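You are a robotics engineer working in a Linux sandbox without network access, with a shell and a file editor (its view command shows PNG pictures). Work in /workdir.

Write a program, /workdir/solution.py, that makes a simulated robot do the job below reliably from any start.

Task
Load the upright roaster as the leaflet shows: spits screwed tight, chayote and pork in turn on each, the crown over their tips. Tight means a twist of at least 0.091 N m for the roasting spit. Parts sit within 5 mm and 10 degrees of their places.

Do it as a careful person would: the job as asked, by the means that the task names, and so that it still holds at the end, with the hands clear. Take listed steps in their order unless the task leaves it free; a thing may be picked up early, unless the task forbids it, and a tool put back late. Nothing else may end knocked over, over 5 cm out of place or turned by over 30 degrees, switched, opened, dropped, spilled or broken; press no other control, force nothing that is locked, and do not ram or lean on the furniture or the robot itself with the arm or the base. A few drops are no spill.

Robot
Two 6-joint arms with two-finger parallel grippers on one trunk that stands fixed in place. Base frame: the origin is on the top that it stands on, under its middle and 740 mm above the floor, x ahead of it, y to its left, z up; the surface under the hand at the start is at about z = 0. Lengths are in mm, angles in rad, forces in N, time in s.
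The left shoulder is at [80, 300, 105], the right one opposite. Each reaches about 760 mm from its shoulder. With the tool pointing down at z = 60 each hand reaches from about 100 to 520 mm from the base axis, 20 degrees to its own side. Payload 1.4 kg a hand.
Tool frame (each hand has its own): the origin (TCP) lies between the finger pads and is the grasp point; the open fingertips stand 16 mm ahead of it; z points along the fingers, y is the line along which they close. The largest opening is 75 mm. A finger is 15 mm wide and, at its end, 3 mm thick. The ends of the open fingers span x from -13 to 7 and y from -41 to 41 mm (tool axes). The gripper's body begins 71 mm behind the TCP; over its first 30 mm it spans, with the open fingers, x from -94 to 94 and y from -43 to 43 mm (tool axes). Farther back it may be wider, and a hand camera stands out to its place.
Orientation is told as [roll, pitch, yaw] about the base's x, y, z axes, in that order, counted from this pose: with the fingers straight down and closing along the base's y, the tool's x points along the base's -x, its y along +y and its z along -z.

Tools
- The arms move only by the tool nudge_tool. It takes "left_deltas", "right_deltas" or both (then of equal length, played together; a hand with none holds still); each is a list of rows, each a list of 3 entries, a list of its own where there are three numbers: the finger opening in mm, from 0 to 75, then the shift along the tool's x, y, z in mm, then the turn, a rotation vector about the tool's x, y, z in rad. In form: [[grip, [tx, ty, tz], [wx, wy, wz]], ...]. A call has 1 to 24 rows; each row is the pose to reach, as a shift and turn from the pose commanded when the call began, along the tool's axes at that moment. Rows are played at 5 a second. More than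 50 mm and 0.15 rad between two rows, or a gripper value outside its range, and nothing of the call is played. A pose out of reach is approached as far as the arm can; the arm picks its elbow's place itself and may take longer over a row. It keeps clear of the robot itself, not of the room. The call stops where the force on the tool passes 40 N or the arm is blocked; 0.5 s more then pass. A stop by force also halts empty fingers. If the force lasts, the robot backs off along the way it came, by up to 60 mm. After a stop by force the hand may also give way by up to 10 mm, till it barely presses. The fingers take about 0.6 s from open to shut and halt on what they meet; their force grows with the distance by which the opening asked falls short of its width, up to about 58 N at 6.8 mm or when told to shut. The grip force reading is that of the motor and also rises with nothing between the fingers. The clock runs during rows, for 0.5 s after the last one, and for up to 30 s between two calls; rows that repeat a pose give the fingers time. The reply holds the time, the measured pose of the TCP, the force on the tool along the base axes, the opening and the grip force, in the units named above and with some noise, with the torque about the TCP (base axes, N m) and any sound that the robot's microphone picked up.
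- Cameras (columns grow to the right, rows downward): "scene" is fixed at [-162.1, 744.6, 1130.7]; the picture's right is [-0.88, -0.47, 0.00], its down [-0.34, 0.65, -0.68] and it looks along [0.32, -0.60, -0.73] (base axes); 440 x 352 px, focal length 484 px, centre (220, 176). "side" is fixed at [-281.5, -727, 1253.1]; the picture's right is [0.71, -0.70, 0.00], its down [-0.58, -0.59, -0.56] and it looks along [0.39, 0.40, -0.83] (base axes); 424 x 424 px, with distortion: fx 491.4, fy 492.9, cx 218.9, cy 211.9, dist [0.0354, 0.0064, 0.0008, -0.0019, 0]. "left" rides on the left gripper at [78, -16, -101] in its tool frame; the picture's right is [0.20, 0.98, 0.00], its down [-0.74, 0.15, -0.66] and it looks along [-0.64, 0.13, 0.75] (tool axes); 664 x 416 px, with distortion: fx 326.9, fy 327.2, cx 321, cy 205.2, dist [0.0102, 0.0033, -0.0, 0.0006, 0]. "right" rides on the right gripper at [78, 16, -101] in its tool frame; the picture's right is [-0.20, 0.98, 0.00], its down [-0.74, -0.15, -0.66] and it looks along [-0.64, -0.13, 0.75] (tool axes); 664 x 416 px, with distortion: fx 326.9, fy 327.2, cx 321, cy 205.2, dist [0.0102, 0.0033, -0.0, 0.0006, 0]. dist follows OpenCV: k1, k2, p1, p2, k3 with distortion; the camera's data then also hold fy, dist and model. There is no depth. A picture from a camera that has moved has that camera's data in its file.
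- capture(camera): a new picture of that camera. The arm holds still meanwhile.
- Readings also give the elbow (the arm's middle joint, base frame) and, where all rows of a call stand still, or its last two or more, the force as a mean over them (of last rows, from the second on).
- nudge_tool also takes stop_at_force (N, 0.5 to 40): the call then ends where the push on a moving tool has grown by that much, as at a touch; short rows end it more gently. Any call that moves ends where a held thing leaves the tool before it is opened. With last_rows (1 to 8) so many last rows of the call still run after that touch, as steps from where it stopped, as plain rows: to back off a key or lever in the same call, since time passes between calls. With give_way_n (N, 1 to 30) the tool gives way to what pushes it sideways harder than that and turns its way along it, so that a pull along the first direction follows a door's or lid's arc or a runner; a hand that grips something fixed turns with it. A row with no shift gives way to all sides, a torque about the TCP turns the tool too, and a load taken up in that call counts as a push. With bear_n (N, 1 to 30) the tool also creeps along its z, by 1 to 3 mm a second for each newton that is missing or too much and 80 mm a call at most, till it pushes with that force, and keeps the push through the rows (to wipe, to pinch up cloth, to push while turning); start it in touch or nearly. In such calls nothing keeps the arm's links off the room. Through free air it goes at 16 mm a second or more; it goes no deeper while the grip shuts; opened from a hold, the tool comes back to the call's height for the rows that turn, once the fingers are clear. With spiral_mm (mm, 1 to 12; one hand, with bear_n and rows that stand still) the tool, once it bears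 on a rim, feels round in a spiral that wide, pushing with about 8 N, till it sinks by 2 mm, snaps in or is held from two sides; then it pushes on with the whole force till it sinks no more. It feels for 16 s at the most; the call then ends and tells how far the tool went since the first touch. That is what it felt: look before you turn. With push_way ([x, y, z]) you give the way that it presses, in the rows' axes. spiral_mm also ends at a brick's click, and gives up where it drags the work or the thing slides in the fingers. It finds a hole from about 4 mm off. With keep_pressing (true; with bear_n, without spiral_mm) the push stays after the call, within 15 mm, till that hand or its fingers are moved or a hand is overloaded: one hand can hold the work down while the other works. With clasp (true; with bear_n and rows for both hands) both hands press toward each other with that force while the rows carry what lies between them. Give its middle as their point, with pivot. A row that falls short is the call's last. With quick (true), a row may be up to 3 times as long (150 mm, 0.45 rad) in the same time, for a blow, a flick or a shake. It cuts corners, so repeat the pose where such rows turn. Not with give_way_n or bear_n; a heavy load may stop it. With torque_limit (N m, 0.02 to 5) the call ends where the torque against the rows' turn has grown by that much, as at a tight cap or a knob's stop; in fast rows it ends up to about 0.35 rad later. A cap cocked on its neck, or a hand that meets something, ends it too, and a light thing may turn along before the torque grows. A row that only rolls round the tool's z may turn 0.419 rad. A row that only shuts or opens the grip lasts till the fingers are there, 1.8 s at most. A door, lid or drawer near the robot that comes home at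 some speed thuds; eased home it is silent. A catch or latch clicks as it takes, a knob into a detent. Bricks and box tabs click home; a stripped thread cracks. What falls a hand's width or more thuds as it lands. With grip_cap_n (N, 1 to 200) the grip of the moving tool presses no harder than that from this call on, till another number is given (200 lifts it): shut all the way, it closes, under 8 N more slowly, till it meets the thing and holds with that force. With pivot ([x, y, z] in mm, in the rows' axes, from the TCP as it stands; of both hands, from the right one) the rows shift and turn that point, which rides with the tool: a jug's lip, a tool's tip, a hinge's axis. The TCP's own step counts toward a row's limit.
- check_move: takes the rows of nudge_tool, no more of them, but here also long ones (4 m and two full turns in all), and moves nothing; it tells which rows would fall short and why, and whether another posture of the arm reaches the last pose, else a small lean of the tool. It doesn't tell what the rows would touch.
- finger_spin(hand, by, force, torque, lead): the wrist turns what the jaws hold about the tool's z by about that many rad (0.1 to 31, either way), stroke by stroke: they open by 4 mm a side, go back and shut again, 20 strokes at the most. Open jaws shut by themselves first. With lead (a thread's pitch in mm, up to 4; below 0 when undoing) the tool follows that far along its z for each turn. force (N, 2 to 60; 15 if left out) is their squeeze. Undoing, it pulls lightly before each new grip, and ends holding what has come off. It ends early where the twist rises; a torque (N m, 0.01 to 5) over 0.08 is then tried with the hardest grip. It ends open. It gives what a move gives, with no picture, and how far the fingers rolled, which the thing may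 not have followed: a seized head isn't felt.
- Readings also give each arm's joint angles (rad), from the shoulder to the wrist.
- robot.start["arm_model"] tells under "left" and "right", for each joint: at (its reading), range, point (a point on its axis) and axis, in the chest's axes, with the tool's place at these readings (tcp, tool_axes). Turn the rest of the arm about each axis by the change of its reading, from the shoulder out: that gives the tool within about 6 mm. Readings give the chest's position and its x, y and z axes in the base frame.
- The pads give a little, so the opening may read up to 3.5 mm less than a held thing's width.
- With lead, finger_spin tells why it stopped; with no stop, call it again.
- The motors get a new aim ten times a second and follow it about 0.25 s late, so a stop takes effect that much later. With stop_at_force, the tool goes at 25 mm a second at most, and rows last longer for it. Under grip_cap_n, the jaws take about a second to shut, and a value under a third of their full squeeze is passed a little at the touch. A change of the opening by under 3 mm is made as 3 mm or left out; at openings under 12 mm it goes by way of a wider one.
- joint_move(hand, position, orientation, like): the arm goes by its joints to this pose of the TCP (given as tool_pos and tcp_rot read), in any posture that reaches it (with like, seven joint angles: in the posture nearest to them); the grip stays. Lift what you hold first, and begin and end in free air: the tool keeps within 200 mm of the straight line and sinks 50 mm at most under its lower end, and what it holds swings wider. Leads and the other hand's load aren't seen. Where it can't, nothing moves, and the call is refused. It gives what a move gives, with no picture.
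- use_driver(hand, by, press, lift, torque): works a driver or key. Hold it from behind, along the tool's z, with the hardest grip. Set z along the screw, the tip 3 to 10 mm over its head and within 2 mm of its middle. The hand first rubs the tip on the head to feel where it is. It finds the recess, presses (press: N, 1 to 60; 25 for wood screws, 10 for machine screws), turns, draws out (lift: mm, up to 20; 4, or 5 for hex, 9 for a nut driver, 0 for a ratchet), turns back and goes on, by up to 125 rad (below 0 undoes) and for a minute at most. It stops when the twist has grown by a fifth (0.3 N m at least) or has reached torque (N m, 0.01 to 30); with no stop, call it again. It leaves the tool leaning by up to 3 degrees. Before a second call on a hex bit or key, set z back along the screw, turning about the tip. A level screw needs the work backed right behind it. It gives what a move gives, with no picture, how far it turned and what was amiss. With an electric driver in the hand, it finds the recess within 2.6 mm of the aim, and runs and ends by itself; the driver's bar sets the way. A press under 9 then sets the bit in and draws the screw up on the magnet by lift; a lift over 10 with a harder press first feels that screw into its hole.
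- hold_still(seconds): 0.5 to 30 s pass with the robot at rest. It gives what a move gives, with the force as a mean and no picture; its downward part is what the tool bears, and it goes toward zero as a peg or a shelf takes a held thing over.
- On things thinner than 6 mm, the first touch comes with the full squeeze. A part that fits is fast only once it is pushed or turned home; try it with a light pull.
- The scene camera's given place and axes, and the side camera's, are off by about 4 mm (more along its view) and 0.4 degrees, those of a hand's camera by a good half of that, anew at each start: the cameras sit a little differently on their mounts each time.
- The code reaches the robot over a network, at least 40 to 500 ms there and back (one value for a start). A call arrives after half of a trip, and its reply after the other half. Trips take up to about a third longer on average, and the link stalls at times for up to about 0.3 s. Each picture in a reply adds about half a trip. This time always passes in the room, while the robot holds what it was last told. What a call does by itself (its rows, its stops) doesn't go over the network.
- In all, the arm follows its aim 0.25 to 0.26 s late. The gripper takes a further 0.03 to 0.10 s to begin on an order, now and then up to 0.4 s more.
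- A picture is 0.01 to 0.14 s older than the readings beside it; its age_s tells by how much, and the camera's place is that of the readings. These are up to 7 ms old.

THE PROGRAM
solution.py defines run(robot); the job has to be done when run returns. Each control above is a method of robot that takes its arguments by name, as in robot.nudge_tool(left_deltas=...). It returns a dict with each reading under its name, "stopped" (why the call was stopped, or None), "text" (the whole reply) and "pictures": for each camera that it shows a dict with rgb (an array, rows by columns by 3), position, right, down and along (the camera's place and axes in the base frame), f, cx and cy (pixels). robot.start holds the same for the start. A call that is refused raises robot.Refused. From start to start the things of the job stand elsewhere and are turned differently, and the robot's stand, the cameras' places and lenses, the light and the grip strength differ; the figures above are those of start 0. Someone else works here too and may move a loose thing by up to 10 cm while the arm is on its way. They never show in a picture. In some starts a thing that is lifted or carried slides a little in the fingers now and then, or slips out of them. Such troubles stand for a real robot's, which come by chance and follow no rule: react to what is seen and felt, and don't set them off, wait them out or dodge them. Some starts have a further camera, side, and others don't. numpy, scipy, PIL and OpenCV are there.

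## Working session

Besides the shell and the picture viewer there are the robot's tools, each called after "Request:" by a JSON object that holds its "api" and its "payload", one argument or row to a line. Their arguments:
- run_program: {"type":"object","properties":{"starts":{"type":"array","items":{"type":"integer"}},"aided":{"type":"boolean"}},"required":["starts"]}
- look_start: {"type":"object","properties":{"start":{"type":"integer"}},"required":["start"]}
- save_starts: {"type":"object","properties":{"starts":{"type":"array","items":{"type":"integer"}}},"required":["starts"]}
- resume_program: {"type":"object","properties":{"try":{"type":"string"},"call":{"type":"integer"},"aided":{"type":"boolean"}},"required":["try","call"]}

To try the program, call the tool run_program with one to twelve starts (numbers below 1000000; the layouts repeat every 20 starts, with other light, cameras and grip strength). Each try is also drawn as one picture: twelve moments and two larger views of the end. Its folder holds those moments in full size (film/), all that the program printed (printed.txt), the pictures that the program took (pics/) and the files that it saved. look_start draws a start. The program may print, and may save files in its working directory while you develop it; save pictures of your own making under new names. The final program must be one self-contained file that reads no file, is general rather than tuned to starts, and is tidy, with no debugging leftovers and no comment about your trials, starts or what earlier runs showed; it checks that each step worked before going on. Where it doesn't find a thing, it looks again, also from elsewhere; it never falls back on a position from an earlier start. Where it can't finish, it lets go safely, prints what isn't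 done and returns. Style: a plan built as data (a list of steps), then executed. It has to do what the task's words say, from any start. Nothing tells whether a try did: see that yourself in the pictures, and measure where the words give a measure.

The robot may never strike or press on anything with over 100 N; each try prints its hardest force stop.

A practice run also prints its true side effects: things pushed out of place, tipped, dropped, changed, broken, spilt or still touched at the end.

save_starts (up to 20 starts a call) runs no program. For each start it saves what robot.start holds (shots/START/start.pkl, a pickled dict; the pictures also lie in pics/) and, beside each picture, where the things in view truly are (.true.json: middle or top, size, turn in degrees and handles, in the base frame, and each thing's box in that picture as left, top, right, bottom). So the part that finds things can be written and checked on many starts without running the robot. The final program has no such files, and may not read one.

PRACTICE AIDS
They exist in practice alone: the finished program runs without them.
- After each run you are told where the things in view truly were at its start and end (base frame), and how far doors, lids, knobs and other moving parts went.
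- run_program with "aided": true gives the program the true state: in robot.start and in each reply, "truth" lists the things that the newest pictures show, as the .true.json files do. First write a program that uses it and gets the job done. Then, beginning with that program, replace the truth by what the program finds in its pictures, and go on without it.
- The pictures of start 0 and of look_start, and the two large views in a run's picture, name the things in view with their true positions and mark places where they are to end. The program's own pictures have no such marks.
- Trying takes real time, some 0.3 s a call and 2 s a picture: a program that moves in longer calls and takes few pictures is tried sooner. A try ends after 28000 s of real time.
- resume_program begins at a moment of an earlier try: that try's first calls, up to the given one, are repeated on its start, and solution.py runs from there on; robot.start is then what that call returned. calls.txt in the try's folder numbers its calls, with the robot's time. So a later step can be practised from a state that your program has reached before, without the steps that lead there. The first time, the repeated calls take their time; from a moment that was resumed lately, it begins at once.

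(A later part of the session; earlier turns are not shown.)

```bash
cd /workdir; cat src/d_foot.py src/d_parts.py | tail -n +331; cat src/d_stock.py
```

```text
class Roaster(Thing):
    """The foot with what has been put on it. Its origin is on the table; the first stud lies along x."""

    name, LEAST = "roaster", 0.2
    STUDS = circle(FLOOR_Z * Z, STUD_CIRCLE, n=3)
    BALLS = balls(circle(15 * Z, FOOT_R - 6, n=60), 8.0)

    def __init__(self, pos, yaw=0.0):
        super().__init__(at_height(pos, 0), rot(yaw * Z))
        self.stacks, self.crowned = ([], [], []), False

    def level(self, k):
        """The height of the place for the next part on a stud."""
        return FLOOR_Z + (NUT_H + ROUND_H * (len(self.stacks[k]) - 1) if self.stacks[k] else 0)

    def place(self, kind, k):
        """A part in its place: next on a stud, or, with no stud named, over all three."""
        return kind(at_height(self.pos if k is None else self.at(self.STUDS[k]), self.level(k or 0) - kind.BOTTOM), self.axes)

    def balls(self):
        local = [self.BALLS] + [balls(circle(self.level(0) * Z, r, n=3), 18.0) for r in (0, 25, 52) if self.crowned]
        for k, stud in enumerate(self.STUDS):
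            local.append(Spit(stud).balls() if self.stacks[k] else balls(stud + 8 * Z, 4.0))
            local += [Round(stud + (NUT_H + ROUND_H * (i + 0.5)) * Z).balls() for i in range(len(self.stacks[k]) - 1)]
        local = np.concatenate(local)
        return balls(self.at(local[:, :3]), local[:, 3])

    def edges(self, eye):
        found = [hoop(RIM_Z * Z, FOOT_R, 90, 0.5)]
        for k, stud in enumerate(self.STUDS):
            if self.stacks[k]:
                edges = Rod.edges(self, eye - stud, self.level(k) - FLOOR_Z + 1)
            else:
                edges = [(p, 2 * t) for p, t in drum(eye - stud, STUD_R, 0, STUD_H, 12, 0.5)]
            found += [(p + stud, t) for p, t in edges]
        return found


class Leaflet(Thing):
    """Its origin is the middle of its lower edge; x points behind it."""

    LEAN, HALF, LENGTH = 30 * DEG, 210.0, 295.0
    BALLS = balls(np.outer(np.linspace(-HALF, HALF, 9), Y), 1.0)

    def edges(self, eye):
        up = 150 * np.array([np.sin(self.LEAN), 0, np.cos(self.LEAN)])
        corners = [side * self.HALF * Y for side in (-1, 1)]
        return [stroke(*corners, 40)] + [stroke(corner, corner + up, 12, 1.5) for corner in corners]


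# ---------------------------------------------------------------- fitting a part to pictures
def match(thing, pos, axes, view, field):
    """For each pose, how many millimetres of the thing's edges the picture bears out, and how many it could."""
    eye = np.einsum("ni,nij->nj", view.pos - pos, axes)
    parts = [[np.broadcast_to(a, (len(pos),) + a.shape[-2:]) for a in part] for part in thing.edges(eye)]
    points, tangents = (np.concatenate(a, 1).astype(np.float32) for a in zip(*parts))
    turn = (np.swapaxes(axes, 1, 2) @ view.axes).astype(np.float32)
    local, tangents = (points - eye[:, None].astype(np.float32)) @ turn, tangents @ turn
    along = tangents[..., :2] - local[..., :2] * tangents[..., 2:] / np.maximum(local[..., 2:], 1)
    uv = view.pixel(local)
    seen, length = view.sample(field, uv), norm(along) + 1e-6
    u, v = along[..., 0], along[..., 1]
    shown = view.shows(uv)
    agree = (seen[..., 0] * (v * v - u * u) - seen[..., 1] * 2 * u * v) / length
    return (agree * shown).sum(1), (length * shown).sum(1)


def blurred(thing, view, mm):
    field, pixels = getattr(view, thing.EDGES), mm * view.scale(thing.middle)
    return cv2.GaussianBlur(field, (0, 0), pixels) * np.hypot(1, pixels / 1.2) if pixels > 0.5 else field


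def freedoms(shift=(0, 0, 0), turn=(0, 0, 0), axes=np.eye(3)):
    """The ways in which a pose may be off, as rows of shift and turn, each one standard deviation long."""
    rows = np.kron(np.eye(2), axes.T) * np.concatenate([shift, np.multiply(turn, DEG)])[:, None]
    return rows[norm(rows) > 0]


def fit(thing, views, ways, blur=2.5, about=None, count=120, rounds=9):
    """Move a thing the given ways till its edges lie best on the pictures'. Gives it, with the share borne out."""
    chance = np.random.default_rng(0)
    about = thing.middle if about is None else about
    weights = unit([min(view.scale(thing.middle), 1.6) for view in views]) ** 2

    def poses(x):
        turns = rot(x @ ways[:, 3:])
        return about + x @ ways[:, :3] + turns @ (thing.pos - about), turns @ thing.axes

    mean, spread = np.zeros(len(ways)), 1.3 * np.eye(len(ways))
    for i, mm in enumerate(blur * 0.7 ** np.arange(rounds)):
        x = mean + chance.normal(size=(count * (3 if i == 0 else 1), len(ways))) @ spread.T
        x[0] = mean
        score = sum(w * match(thing, *poses(x), view, blurred(thing, view, mm))[0] for w, view in zip(weights, views))
        best = x[np.argsort(1.5 * norm(x) ** 2 - score)[:count // 8]]
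        mean = best.mean(0)
        spread = np.linalg.cholesky(0.8 * np.cov(best.T).reshape(len(ways), -1) + 0.2 * spread @ spread.T)
    pos, axes = poses(mean[None])
    thing = thing.moved(pos[0], axes[0])
    thing.share = borne_out(thing, views)
    return thing


def borne_out(thing, views):
    """The share of a thing's edges that the pictures bear out; where it has parts, each must show."""
    if thing.PARTS:
        return float(np.cbrt(np.prod([max(borne_out(part(thing.pos, thing.axes), views), 0) for part in thing.PARTS])))
    found, could = 0.0, 1e-9
    for view in views:
        slack = np.concatenate([[0 * Z], circle(0 * Z, 1.2, view.pos - thing.pos, 6)]) * (len(views) > 1)
        a, b = match(thing, thing.pos + slack, np.tile(thing.axes, (7, 1, 1)), view, blurred(thing, view, 0.6))
        weight = min(view.scale(thing.middle), 1.6) ** 2
        found, could = found + weight * a.max(), could + weight * max(b[0], 15)
    return float(found / could)


def best_views(thing, views, most):
    """The pictures that show a thing whole and large."""
    points = thing.balls()[:, :3]
    grades = np.array([view.shows(view.project(points), 8).mean() ** 3 * view.focal[0] / norm(view.pos - thing.middle)
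                       * np.sqrt(max(unit(view.pos - thing.middle)[2], 0)) for view in views])
    return [views[i] for i in np.argsort(-grades)[:most] if grades[i] > max(0.15, 0.35 * grades.max())]
# ---------------------------------------------------------------- what lies on the table
CELL = 3.0


def grid(low, high, z, step=CELL):
    return np.moveaxis(np.mgrid[low[0]:high[0]:step, low[1]:high[1]:step, z:z + 1][..., 0], 0, -1).astype(float)


def sharpness(view, points):
    """Pixels to the millimetre that a picture gives to level ground at some points."""
    d = points - view.pos
    return view.shows(view.project(points)) * np.minimum(np.maximum(-d[..., 2], 0) * view.focal[0] / norm(d) ** 2, 1.2)


def from_above(views, cells, layers):
    """The mean of some picture layers at cells of the table, and how well each cell was seen."""
    total, weight = 0, np.full(cells.shape[:-1], 1e-4)
    for view in views:
        w = sharpness(view, cells) ** 3
        total = total + w[..., None] * view.sample(np.float32(np.dstack(layers(view) + [view.free])), view.project(cells))
        weight += w
        view.shed()
    return np.moveaxis(total[..., :-1] / weight[..., None], -1, 0), weight ** (1 / 3)


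def disc_mean(image, radius):
    disc = np.float32(cv2.getStructuringElement(cv2.MORPH_ELLIPSE, (2 * round(radius / CELL) + 1,) * 2))
    return cv2.filter2D(np.float32(image), -1, disc / disc.sum(), borderType=cv2.BORDER_CONSTANT)


def peaks(points, scores, distance, most):
    """Indices of the best scores, none close to a better one."""
    scores, found = np.array(scores, float), []
    while len(found) < most and len(scores) and scores.max() > 0:
        found.append(np.argmax(scores))
        scores[norm(points - points[found[-1]]) < distance] = 0
    return found


class Ground:
    """The height of the table, its two boards and the dish."""

    def __init__(self, foot, views):
        self.foot, self.boards = foot, []
        cells = grid(foot.pos - [300, 520, 0], foot.pos + [260, 520, 0], BOARD_Z)
        (wood,), _ = from_above(views, cells, lambda v: [(v.blue < -0.17) & (v.red > 0.07) & (v.red + v.blue < 0.04)])
        for patch in blobs(opened(wood > 0.6, 5), 4000)[:2]:
            middle, size, angle = cv2.minAreaRect(np.float32(cells[patch][:, :2]))
            self.boards.append((at_height(middle, 0), rot(angle * DEG * Z), np.array(size) / 2 + 1))
        if len(self.boards) < 2:
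            raise Trouble("the two boards don't show")
        middle = max((middle for middle, _, _ in self.boards), key=lambda middle: middle[1])
        self.pegs = balls(middle + [[111, y, BOARD_Z + 5] for y in (-70, 10, 90)], 5.0)
        far = max(middle[0] + np.abs(axes[0, :2]) @ half for middle, axes, half in self.boards)
        self.leaflet = refit(Leaflet([far + 3, foot.pos[1], 1]), views, freedoms((6, 15, 0), (0, 0, 1)), 8)

    def barred(self, points):
        """Where no loose thing can lie: under the leaflet or at the robot's feet."""
        x, y, _ = np.moveaxis((points - self.leaflet.pos) @ self.leaflet.axes, -1, 0)
        return (x > -5) & (np.abs(y) < Leaflet.HALF) | (points[..., 0] < 115)

    def off_boards(self, points):
        """How far points lie outside the boards; below 0 on them."""
        return np.min([(np.abs((points - middle) @ axes)[..., :2] - half).max(-1) for middle, axes, half in self.boards], 0)

    def height(self, points, slack=0.0):
        r = apart(points, self.foot.pos)
        return np.select([r < FOOT_R - 14 - slack, r < FOOT_R + slack, self.off_boards(points) < slack], [FLOOR_Z, RIM_Z, BOARD_Z], 0.0)

    def level_off(self, thing):
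        """Set a thing flat on the ground, where it seems to lie so."""
        heights = self.height(circle(thing.pos, 8.0, n=8))
        on_edge = np.ptp(self.height(circle(thing.pos, 24.0, n=16))) > 0
        if thing.tilt < (11 if on_edge else 25) * DEG:
            z = heights[np.argmin(np.abs(heights - thing.BOTTOM - thing.pos[2]))]
            thing.pos, thing.axes = at_height(thing.pos, z - thing.BOTTOM), rot(bearing(thing.axes[:, 0]) * Z)

    def laid_spits(self, nuts, yaws):
        """Poses in which spits would rest, with their nuts at some places."""
        nuts = nuts * [1, 1, 0] + (self.height(nuts, 5.0) + NUT_R)[:, None] * Z
        s = np.arange(40.0, 101.0, 12.0)
        under = self.height(nuts[:, None] + s[:, None] * heading(yaws)[:, None])
        slope = ((under + ROD_R - nuts[:, 2:]) / s).max(1)
        axes = rot(yaws[:, None] * Z) @ rot((np.pi / 2 - np.arctan(slope))[:, None] * Y)
        return nuts - axes[..., 2] * NUT_H / 2, axes


def scan(thing, pos, axes, views):
    """The share of a thing's edges that the pictures bear out, for each of many rough poses."""
    middles = pos + axes @ thing.BALLS[:, :3].mean(0)
    grades = np.array([sharpness(view, middles) ** 2 for view in views])
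    grades *= (grades >= np.sort(grades, 0)[-min(4, len(views))]) & (grades > 0.3 * grades.max(0))
    found, could = np.zeros(len(pos)), np.zeros(len(pos))
    for view, grade in zip(views, grades):
        chosen = np.nonzero(grade)[0]
        if len(chosen):
            field = blurred(thing.moved(np.median(pos[chosen], 0), np.eye(3)), view, 2.5)
            for part in np.array_split(chosen, 1 + len(chosen) // 2000):
                a, b = match(thing, pos[part], axes[part], view, field)
                found[part] += grade[part] * a
                could[part] += grade[part] * (b + 60)
            view.shed()
    return found / np.maximum(could, 1e-9)


def refit(thing, views, ways, most=5):
    views = best_views(thing, views, most)
    if not views:
        thing.share = 0.0
        return thing
    thing = fit(thing, views, ways)
    for view in views:
        view.shed()
    return thing


def take_stock(views, cells, ground, wanted, known):
    """Find things among some cells of the table, besides the known; wanted tells how many there can be of each kind."""
    (green, red, busy), seen = from_above(views, cells, lambda v: [Chayote.colour(v), Pork.colour(v), norm(v.all_edges)])
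    usable = (seen > 0.3) & ~ground.barred(cells)
    found = []
    for kind, colour in ((Chayote, green), (Pork, red)):
        fill = disc_mean(colour, 19)[usable]
        for i in peaks(cells[usable], fill - 0.3, 30, 8):
            found.append(refit(kind(at_height(cells[usable][i], 15)), views, freedoms((4, 4, 5), (14, 14, 0))))
            ground.level_off(found[-1])
    for thing in found:
        usable &= apart(cells, thing.pos) > 27
    places, busy = cells[::2, ::2][usable[::2, ::2]], disc_mean(busy, 14)[::2, ::2][usable[::2, ::2]]
    places = places[np.argsort(-busy)[:max(len(places) // 12, 150)]]
    if wanted[Crown] and len(places):
        pos, yaws = np.repeat(places, 15, 0), np.tile(np.arange(15) * 8 * DEG, len(places))
        pos[:, 2], axes = ground.height(pos), rot(yaws[:, None] * Z)
        for i in peaks(pos, scan(Crown(0 * Z), pos, axes, views), 30, 3):
            found.append(refit(Crown(pos[i], axes[i]), views, freedoms((3, 3, 3), (2, 2, 4))))
            ground.level_off(found[-1])
    if wanted[Spit] and len(places):
        pos, axes = ground.laid_spits(np.repeat(places, 72, 0), np.tile(np.arange(72) * 5 * DEG, len(places)))
        pos = np.concatenate([pos, places * [1, 1, 0] + ground.height(places)[:, None] * Z])
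        axes = np.concatenate([axes, np.tile(np.eye(3), (len(places), 1, 1))])
        for i in peaks(np.hstack([pos, 40 * axes[..., 2]]), scan(Spit(0 * Z), pos, axes, views), 25, 6 + 3 * wanted[Spit]):
            found.append(refit(Spit(pos[i], axes[i]), views, freedoms((3, 3, 4), (3, 3, 0), axes[i])))
            ground.level_off(found[-1])
    kept = []
    for thing in sorted(found, key=lambda thing: -thing.share):
        room_left = sum(type(other) is type(thing) for other in kept) < wanted[type(thing)]
        if room_left and thing.share > thing.LEAST and all(between(thing.balls(), other.balls()) > -4 for other in kept + known):
            kept.append(thing)
    return kept
```

```bash
cd /workdir; cat src/e_room.py src/f_cal.py; head -200 src/g_job.py
```

```text
# ---------------------------------------------------------------- keeping clear
TRAVEL_Z = 24.0


class Room:
    """What the hands must keep clear of: balls round the things and the robot, the ground and the leaflet."""

    def __init__(self, arms):
        self.arms, self.roaster, self.ground, self.things = arms, None, None, []
        self.posts = np.concatenate([balls(np.outer(np.arange(0, 500, 40), Z), 55.0)] + [
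            balls(at_height(arm.chain.base, 0) + np.outer([20, 60, 100], Z), 48.0) for arm in arms])

    def other(self, arm):
        return self.arms[arm is self.arms[0]]

    def clutter(self, but=()):
        """Balls round all that is on the table."""
        found = [thing.balls() for thing in [self.roaster, *self.things] if thing is not None and thing not in but]
        return np.concatenate(found + [self.posts] + ([self.ground.pegs] if self.ground else []))

    def off_leaflet(self, points):
        """How far points are from the leaflet; till that is measured, from a wall behind the roaster."""
        if self.roaster is None:
            return np.full(points.shape[:-1], np.inf)
        leaflet = self.ground.leaflet if self.ground else Leaflet(self.roaster.pos + (FOOT_R + 25) * X)
        x, y, z = np.moveaxis((points - leaflet.pos) @ leaflet.axes, -1, 0)
        ahead = z * np.sin(Leaflet.LEAN - DEG) - x * np.cos(Leaflet.LEAN - DEG)
        return np.maximum(ahead, np.abs(y) - Leaflet.HALF - 4) if self.ground else ahead

    def clearance(self, arm, q, gap=None, load=None, but=(), floor=BOARD_Z):
        """For each posture, the least distance of the hand and its load from everything else.

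        With no floor given, the hand is at work: the other arm is parked, the ground's true shape counts,
        and the fingertips and the load may touch it.
        """
        p, axes, joint_axes, joints = arm.chain.links(np.atleast_2d(q))
        load = arm.load if load is None else load
        hulls, points = hand_shape(round(max(arm.gap, arm.opening) if gap is None else gap))
        corners = p[:, None] + points @ np.swapaxes(axes, 1, 2)
        ground = self.ground.height(corners, 2.0) - 8 * np.clip(points[:, 2] / TIP_Z, 0, 1) if floor is None else floor
        least = np.minimum(corners[..., 2] - ground, self.off_leaflet(corners)).min(1)
        motor = joints[:, 4, None] + 55 * joint_axes[:, 4, None] * [[-1], [1]]
        least = np.minimum(least, self.off_leaflet(motor).min(1) - 45)
        other = self.other(arm)
        others = np.concatenate([self.clutter(but), other.body(other.parked if floor is None else other.q)])
        upper = joints[:, 1, None] + (joints[:, 2] - joints[:, 1])[:, None] * np.linspace(0.15, 1, 5)[:, None]
        local = (np.concatenate([np.broadcast_to(others[:, :3], (len(p), len(others), 3)), upper], 1) - p[:, None]) @ axes
        radii = np.broadcast_to(np.concatenate([others[:, 3], np.full(5, 34.0)]), local.shape[:2])
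        for low, high, faces in hulls:
            box = norm(np.maximum(0, np.maximum(low - local, local - high)))
            near = np.nonzero(box - radii < least[:, None].clip(0.1, 40))
            inside = (local[near] @ faces[:, :3].T + faces[:, 3]).max(1)
            np.minimum.at(least, near[0], np.where(inside > 0, np.maximum(inside, box[near]), inside) - radii[near])
        if len(load):
            near = np.nonzero(norm(local - load[:, :3].mean(0)) - radii < 130)
            np.minimum.at(least, near[0], between(balls(local[near], radii[near])[:, None], load))
            held = p[:, None] + load[:, :3] @ np.swapaxes(axes, 1, 2)
            above = np.inf if floor is None else held[..., 2] - floor
            least = np.minimum(least, (np.minimum(above, self.off_leaflet(held)) - load[:, 3]).min(1))
        return np.minimum(least, 40.0)

    def costs(self, arm, p, axes, lifts, gap, but=()):
        """How awkward it is to work at each pose and at some heights above it; infinite where it can't be done."""
        cost, way = np.full(p.shape[:-1], np.inf), np.stack([p + lift * Z for lift in lifts])
        q, slack = arm.chain.solve(way, axes)
        slack = slack.min(0)
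        good = slack > 0.02
        if good.any():
            parts = np.array_split(q[:, good].reshape(-1, 6), 1 + good.sum() // 100)
            clear = np.concatenate([self.clearance(arm, part, gap, NOTHING, but, None) for part in parts]).reshape(len(lifts), -1).min(0)
            cost[good] = np.where(clear > 2.5, 0.08 / slack[good] + 8 / np.clip(clear, 1, 15), np.inf)
        return cost

    def raised(self, arm, q, rise):
        """A posture above another, the tool swung outward as far as the wrist needs."""
        p, axes = arm.chain.pose(q)
        out = heading(bearing(p - arm.chain.base))
        swings = rot(np.outer(np.arange(0, 50, 6) * DEG, np.cross(out, Z)))
        postures, slack = arm.chain.solve(p + rise * Z, swings @ axes, q)
        return postures[np.argmax(slack > 0.01)] if rise > 0 and slack.max() > 0.01 else q

    def detours(self, arm, start, goal):
        """Ways from one posture to another: straight, then ever higher, then by random postures on the way."""
        yield []
        heights = arm.chain.pose(np.array([start, goal]))[0][:, 2]
        chance = np.random.default_rng(0)
        for level in (50, 80, 110, 150, 190, 240):
            ends = [self.raised(arm, q, max(level - z, 0)) for q, z in zip((start, goal), heights)]
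            yield ends
        for level in (0, 80, 130, 190) * 40:
            ends = [self.raised(arm, q, max(level - z, 0)) for q, z in zip((start, goal), heights)]
            middles = (ends[0] + ends[1]) / 2 + chance.normal(0, 0.35, (30, 6))
            middles = middles[arm.chain.slack(middles) > 0.03]
            if len(middles):
                yield [ends[0], middles[np.argmax(self.clearance(arm, middles))], ends[1]]

    def route(self, arm, goal, margin=16.0):
        """Postures that lead to a goal, as low as is safe."""
        start = arm.q
        ends = self.clearance(arm, [start, goal], floor=TRAVEL_Z) - 1.5
        best, most = None, -np.inf
        for between in self.detours(arm, start, goal):
            way = [start, *between, goal]
            path = np.concatenate([np.linspace(a, b, 2 + int(np.abs(b - a).max() / 0.025)) for a, b in zip(way, way[1:])])
            p = arm.chain.pose(path)[0]
            gone = np.cumsum(norm(np.diff(p, axis=0, prepend=p[:1])))
            wanted = np.minimum(margin, np.minimum(ends[0] + 0.1 * gone, ends[1] + 0.1 * (gone[-1] - gone)))
            spare = np.min(self.clearance(arm, path, floor=TRAVEL_Z) - wanted)
            if spare >= 0:
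                return [*between, goal]
            if spare > most:
                best, most = [*between, goal], spare
        if most < -0.5 * margin:
            raise NoWay(f"no clear way for the {arm.name} hand")
        return best

    def travel(self, arm, goal):
        arm.sag = np.zeros(6)
        arm.follow(self.route(arm, goal) + [goal] * 2)


# ---------------------------------------------------------------- where to look from
def viewpoints(room, arm, target, distance, count=1500, lowest=100.0, seed=0):
    """Random safe postures that show a target in the upper middle of the hand's picture."""
    chance = np.random.default_rng(seed)
    out = bearing(target - arm.chain.base)
    axes = rot(out * Z) @ tool_axes(0, chance.uniform(-25, 45, count) * DEG, chance.uniform(-30, 30, count) * DEG)
    axes = axes @ rot(chance.uniform(-110, 110, (count, 1)) * DEG * Z)
    seat, lens = arm.camera(np.zeros(3), axes)
    uv = arm.lens.centre * [1, 0.56] + chance.uniform(-1, 1, (count, 2)) * [90, 15]
    rays = np.einsum("nij,nj->ni", lens, arm.lens.ray(uv) @ arm.lens.axes)
    p = target - rays * chance.uniform(*distance, (count, 1)) - seat
    keep = (rays[:, 2] < -0.5) & (p[:, 2] > lowest) & (apart(p, arm.chain.base) > 120)
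    q, slack = arm.chain.solve(p[keep], axes[keep])
    q = q[(slack > 0.05) & (np.abs(q[:, 0]) < 105 * DEG)]
    return q[room.clearance(arm, q, floor=lowest - TIP_Z - 30) > 25] if len(q) else q


def in_sight(room, arm, q, points, margin=25):
    """For each posture, how many pixels to the millimetre each point would get; 0 where it wouldn't show."""
    p, axes = arm.chain.pose(q)
    eyes, lenses = arm.camera(p, axes)
    held = np.concatenate([p[:, None] + arm.load[:, :3] @ np.swapaxes(axes, 1, 2), np.tile(arm.load[:, 3:], (len(q), 1, 1))], 2)
    free = cv2.erode(arm.finger_mask(arm.opening), np.ones((margin, margin), np.uint8), borderValue=0)
    standing = np.concatenate([room.posts, room.other(arm).body()])
    grades = np.zeros((len(q), len(points)))
    for grade, eye, lens, links in zip(grades, eyes, lenses, np.concatenate([arm.body(q, hand=False), held], 1)):
        local = (points - eye) @ lens
        shown = np.nonzero((arm.lens.sample(free, arm.lens.pixel(local)) > 0) & (local[:, 2] > 50))[0]
        rays, blocks = unit(points[shown] - eye), np.concatenate([standing, links])
        along = np.clip(rays @ (blocks[:, :3] - eye).T, 0, norm(local[shown])[:, None])
        hidden = (norm(blocks[:, :3] - eye) ** 2 - 2 * along * (rays @ (blocks[:, :3] - eye).T) + along ** 2 < blocks[:, 3] ** 2).any(1)
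        grade[shown] = ~hidden * arm.lens.focal[0] / norm(local[shown]) * np.maximum(-rays[:, 2], 0)
    return grades


def tour(postures, first):
    """An order that makes a short way through some postures."""
    left, way = list(postures), [first]
    while left:
        way.append(left.pop(int(np.argmin((np.abs(np.array(left) - way[-1]) * [2, 1, 1, 1, 1, 1]).max(1)))))
    return way[1:]


def spread_out(postures, count):
    """Some of the postures, as unlike each other as can be."""
    weights = np.array([2, 1, 1, 1.5, 1.5, 0.6])
    chosen = [postures[np.argmin(norm((postures - postures.mean(0)) * weights))]]
    while len(chosen) < min(count, len(postures)):
        chosen.append(postures[np.argmax(norm((postures[:, None] - chosen) * weights).min(1))])
    return chosen


def covering(room, arm, cells, most, seed):
    """Postures whose pictures together show each cell of the table twice."""
    chance = np.random.default_rng(seed)
    targets = cells[chance.choice(len(cells), 24)]
    pool = np.concatenate([viewpoints(room, arm, t, (240, 400), 250, 110, seed + i) for i, t in enumerate(targets)])
    worth = np.clip((in_sight(room, arm, pool, cells) - 0.4) / 0.3, 0, 1)
    chosen, missing = [], np.full(len(cells), 2.0)
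    while len(chosen) < most and len(pool):
        gains = np.minimum(worth, missing) @ (missing + 0.2)
        best = np.argmax(gains)
        if gains[best] < 12:
            break
        chosen.append(pool[best])
        missing = np.maximum(missing - worth[best], 0)
        worth[np.abs(pool - pool[best]).max(1) < 0.35] = 0
    return chosen


# ---------------------------------------------------------------- taking bearings
COUNTS = {Spit: 3, Chayote: 6, Pork: 6, Crown: 1}


class Scout:
    """Finds the roaster, calibrates the arms on it and keeps track of what lies where."""

    def __init__(self, robot):
        self.link = Link(robot)
        self.arms = [Arm(self.link, name) for name in HANDS]
        self.room = Room(self.arms)
        self.views, self.counts, self.seed = [], dict(COUNTS), itertools.count()

    def park(self, arm):
        if np.abs(arm.q - arm.parked).max() > 0.1:
            self.room.travel(arm, arm.parked)

    def use(self, arm):
        """Give one arm the table to itself."""
        self.park(self.room.other(arm))
        return arm

    def by_distance(self, place):
        return sorted(self.arms, key=lambda arm: abs(apart(place, arm.chain.base) - 250))

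    def look(self, arm):
        return arm.look().without(np.concatenate([self.room.posts, arm.body(hand=False), self.room.other(arm).body()]))

    def look_from(self, arm, postures):
        """A picture from each of the postures that there is a clear way to."""
        views = []
        for q in tour(postures, arm.q):
            with contextlib.suppress(NoWay):
                self.room.travel(arm, q)
                views.append(self.look(arm))
        return views

    def peek(self, arm, p, axes, points):
        """A picture of some points from a pose, or from as near to it as shows them."""
        rise, swing, back, aside = (a.reshape(-1, 1) for a in np.meshgrid([0, 15, 35], [0, -8, 8, -16, 16, -28, 28], [0, -20, 20, -45], [0, -22, 22]))
        level = np.array([np.cross(Z, axes[:, 1]), axes[:, 1] * [1, 1, 0]])
        q, slack = arm.chain.solve(p + rise * Z + np.hstack([back, aside]) @ level, axes @ rot(swing * DEG * Y))
        effort = norm(np.hstack([rise / 2, 2 * swing, back, aside]))[slack > 0.01]
        q = q[slack > 0.01]
        if not len(q):
            raise Trouble(f"the {arm.name} hand doesn't reach there")
        shown = (in_sight(self.room, arm, q, points, 11) > 0).mean(1)
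        self.room.travel(arm, q[np.argmax(shown - effort / 250 - np.maximum(9 - self.room.clearance(arm, q), 0) / 3)])
        return self.look(arm)

    def find_roaster(self):
        for arm in self.arms:
            self.park(arm)
        centre = find_foot(View(self.link.picture("scene")))
        for swing, arm in itertools.product((-40, -15, -60), self.arms):
            if centre is None:
                axes = tool_axes(arm.side * swing * DEG, 12 * DEG)
                place = at_height(arm.chain.base + 230 * heading(arm.side * swing * DEG), 170)
                self.room.travel(self.use(arm), arm.chain.solve(place, axes)[0])
                centre = find_foot(self.look(arm))
        if centre is None:
            raise Trouble("the roaster's foot is nowhere to be seen")
        self.room.roaster = Roaster(centre)

    def calibrate(self, arm, first):
        """Look at the foot from unlike postures, and fit the arm's errors to the pictures."""
        foot = self.room.roaster
        pool = viewpoints(self.room, self.use(arm), foot.pos + 15 * Z, (230, 440), lowest=100, seed=next(self.seed))
        pool = pool[(in_sight(self.room, arm, pool, foot.pos + circle(RIM_Z * Z, 70, n=8)) > 0).all(1)]
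        if len(pool) < 10:
            raise Trouble(f"the {arm.name} hand can't get a view of the foot")
        views = self.look_from(arm, spread_out(pool, 10))
        seen = [(view, centre) for view in views if (centre := find_foot(view)) is not None]
        if len(seen) < 4:
            raise Trouble("the foot is not where it was")
        arm.gain = np.median([table_gain(view, centre) for view, centre in seen], 0)
        for view in views:
            view.gain = arm.gain
            view.shed()
        sightings, yaw = [], None
        for view, centre in seen:
            sighting = sight_foot(view, centre, yaw)
            if sighting and sighting["studs"] >= 2:
                sightings.append((view, sighting))
                yaw = bearing(sighting["axes"][:, 0])
        if len(sightings) < 4:
            raise Trouble("the foot's studs don't show")
        self.room.roaster, misfit = calibrate(arm, sightings, foot, first)
        if misfit > 1.5:
            raise Trouble(f"the {arm.name} hand's pictures of the foot don't agree")
        for view in views:
            arm.place(view)
            view.shed()
        return views

    def survey(self, arm):
        """Photograph this arm's half of the table."""
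        foot = self.room.roaster.pos
        cells = grid([110, foot[1] - 575], [600, foot[1] + 601], BOARD_Z, 25).reshape(-1, 3)
        behind = (cells[:, 0] > foot[0] + 150) & (np.abs(cells[:, 1] - foot[1]) < 170)
        cells = cells[(cells[:, 1] * arm.side > -30) & (apart(cells, foot) > 90) & (apart(cells, arm.chain.base) > 75) & ~behind]
        return self.look_from(arm, covering(self.room, self.use(arm), cells, 13, next(self.seed)))

    def take_bearings(self):
        """Find the roaster, calibrate both arms on it, and map the table."""
        self.room.ground, self.room.things, views = None, [], []
        self.find_roaster()
        for i, arm in enumerate(self.by_distance(self.room.roaster.pos)):
            views += self.calibrate(arm, i == 0)
            views += self.survey(arm)
        roaster = self.room.roaster
        reaches = np.min([apart(roaster.at(roaster.STUDS), arm.chain.base) for arm in self.arms], 0)
        roaster.axes = roaster.axes @ rot(np.argmax(reaches) * 120 * DEG * Z)
        self.room.ground = Ground(roaster, views)
        self.restock(views, roaster.pos, 620)

    def restock(self, views, place, radius):
        """Replace what is known of the things round a place by what new pictures show."""
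        room = self.room
        stacks = room.roaster.balls()[len(Roaster.BALLS):]
        cells = grid(np.maximum(place - radius - 60, [100, -900, 0]), np.minimum(place + radius + 60, [640, 900, 0]), 20)
        room.things = [thing for thing in room.things if apart(thing.middle, place) > radius]
        room.things += take_stock([view.without(stacks) for view in views], cells, room.ground, self.counts, room.things + [room.roaster])

    def look_round(self, place, radius=130.0):
        """Look afresh at the surroundings of a place."""
        cells = grid(place - radius, place + radius, BOARD_Z, 20).reshape(-1, 3)
        cells = cells[(apart(cells, place) < radius) & ~self.room.ground.barred(cells)]
        arm = self.use(self.by_distance(place)[0])
        self.restock(self.look_from(arm, covering(self.room, arm, cells, 5, next(self.seed))), place, radius)

    def loose(self, kind):
        """The things of a kind that are still to be put on; looks over the whole table when none is known."""
        if not any(type(thing) is kind for thing in self.room.things):
            self.restock([view for arm in self.arms for view in self.survey(arm)], self.room.roaster.pos, 620)
        things = [thing for thing in self.room.things if type(thing) is kind]
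        if not things:
            raise Trouble(f"no {kind.name} is to be seen")
        return things

    def sight(self, thing, view, play):
        """Correct a thing's pose by a picture."""
        found = fit(thing, [view], freedoms(*play))
        if found.share < thing.LEAST:
            raise Trouble(f"the {thing.name} is not where it was")
        thing.adopt(found)

    def sight_held(self, arm, view, play=None):
        """Correct how a thing sits in the hand by a picture."""
        p, axes = view.tool
        thing = arm.held.carried_by(p, axes)
        frame = orthonormal(np.column_stack([np.cross(axes[:, 1], thing.axes[:, 2]), axes[:, 1], thing.axes[:, 2]]))
        found = fit(thing, [view], freedoms(*(play or thing.PLAY_IN_HAND), frame), about=p + axes @ PAD)
        if found.share < thing.LEAST:
            raise Trouble(f"the {thing.name} doesn't sit in the hand as it should")
        arm.held = found.seen_from(p, axes)
        return found


# ---------------------------------------------------------------- moving things
class Handler(Scout):
    """Picks things up, stands spits on their nuts and lays things down."""

    def __init__(self, robot):
        super().__init__(robot)
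        self.site = None

    def pick_costs(self, arm, thing, held=None):
        """For each grip and turn, how awkward it is to take a thing from where it rests, or to leave it there."""
        return self.room.costs(arm, *thing.holds(held), (0, thing.LIFT), thing.OPENING, [thing])

    def take_hold(self, arm, thing, choice):
        """Look at a thing, and shut the fingers on it."""
        self.site, arm.opening = thing.middle, OPEN
        p, axes = (a[choice] for a in thing.holds())
        self.sight(thing, self.peek(self.use(arm), p + thing.LIFT * Z, axes, thing.balls()[:, :3]), thing.PLAY)
        p, axes = (a[choice] for a in thing.holds())
        arm.opening = thing.OPENING
        self.room.travel(arm, arm.posture(p + thing.LIFT * Z, axes))
        arm.settle(p + thing.LIFT * Z, axes, PAD, 1.5)
        feel = isinstance(thing, Round) and thing.tilt == 0
        high = arm.lower(p, axes, 5.0, 8.0 if feel else 0.0)
        if high is not None:
            if high > 7:
                raise Trouble(f"the fingers met something above the {thing.name}")
            if feel:
                thing.pos[2] = (arm.pose()[0] + np.concatenate(fingers(arm.gap)) @ axes.T)[:, 2].min() - thing.BOTTOM
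            arm.line(arm.pose()[0] + 1.5 * Z)
        if abs(arm.grip(0, thing.SQUEEZE) - thing.WIDTH) > 3.5:
            raise Trouble(f"the fingers didn't shut on the {thing.name}")
        arm.held = thing.seen_from(*arm.pose())
        arm.held.pos[1] -= arm.held.at(thing.GRIPS[0][choice[0]] * Z)[1]
        self.room.things = [other for other in self.room.things if other is not thing]

    def let_go(self, arm, opening=None):
        """Open the fingers and draw them up; gives the thing where it was left."""
        thing = arm.held.carried_by(*arm.pose())
        arm.grip(opening or thing.OPENING)
        arm.held = None
        arm.lift(thing.LIFT)
```

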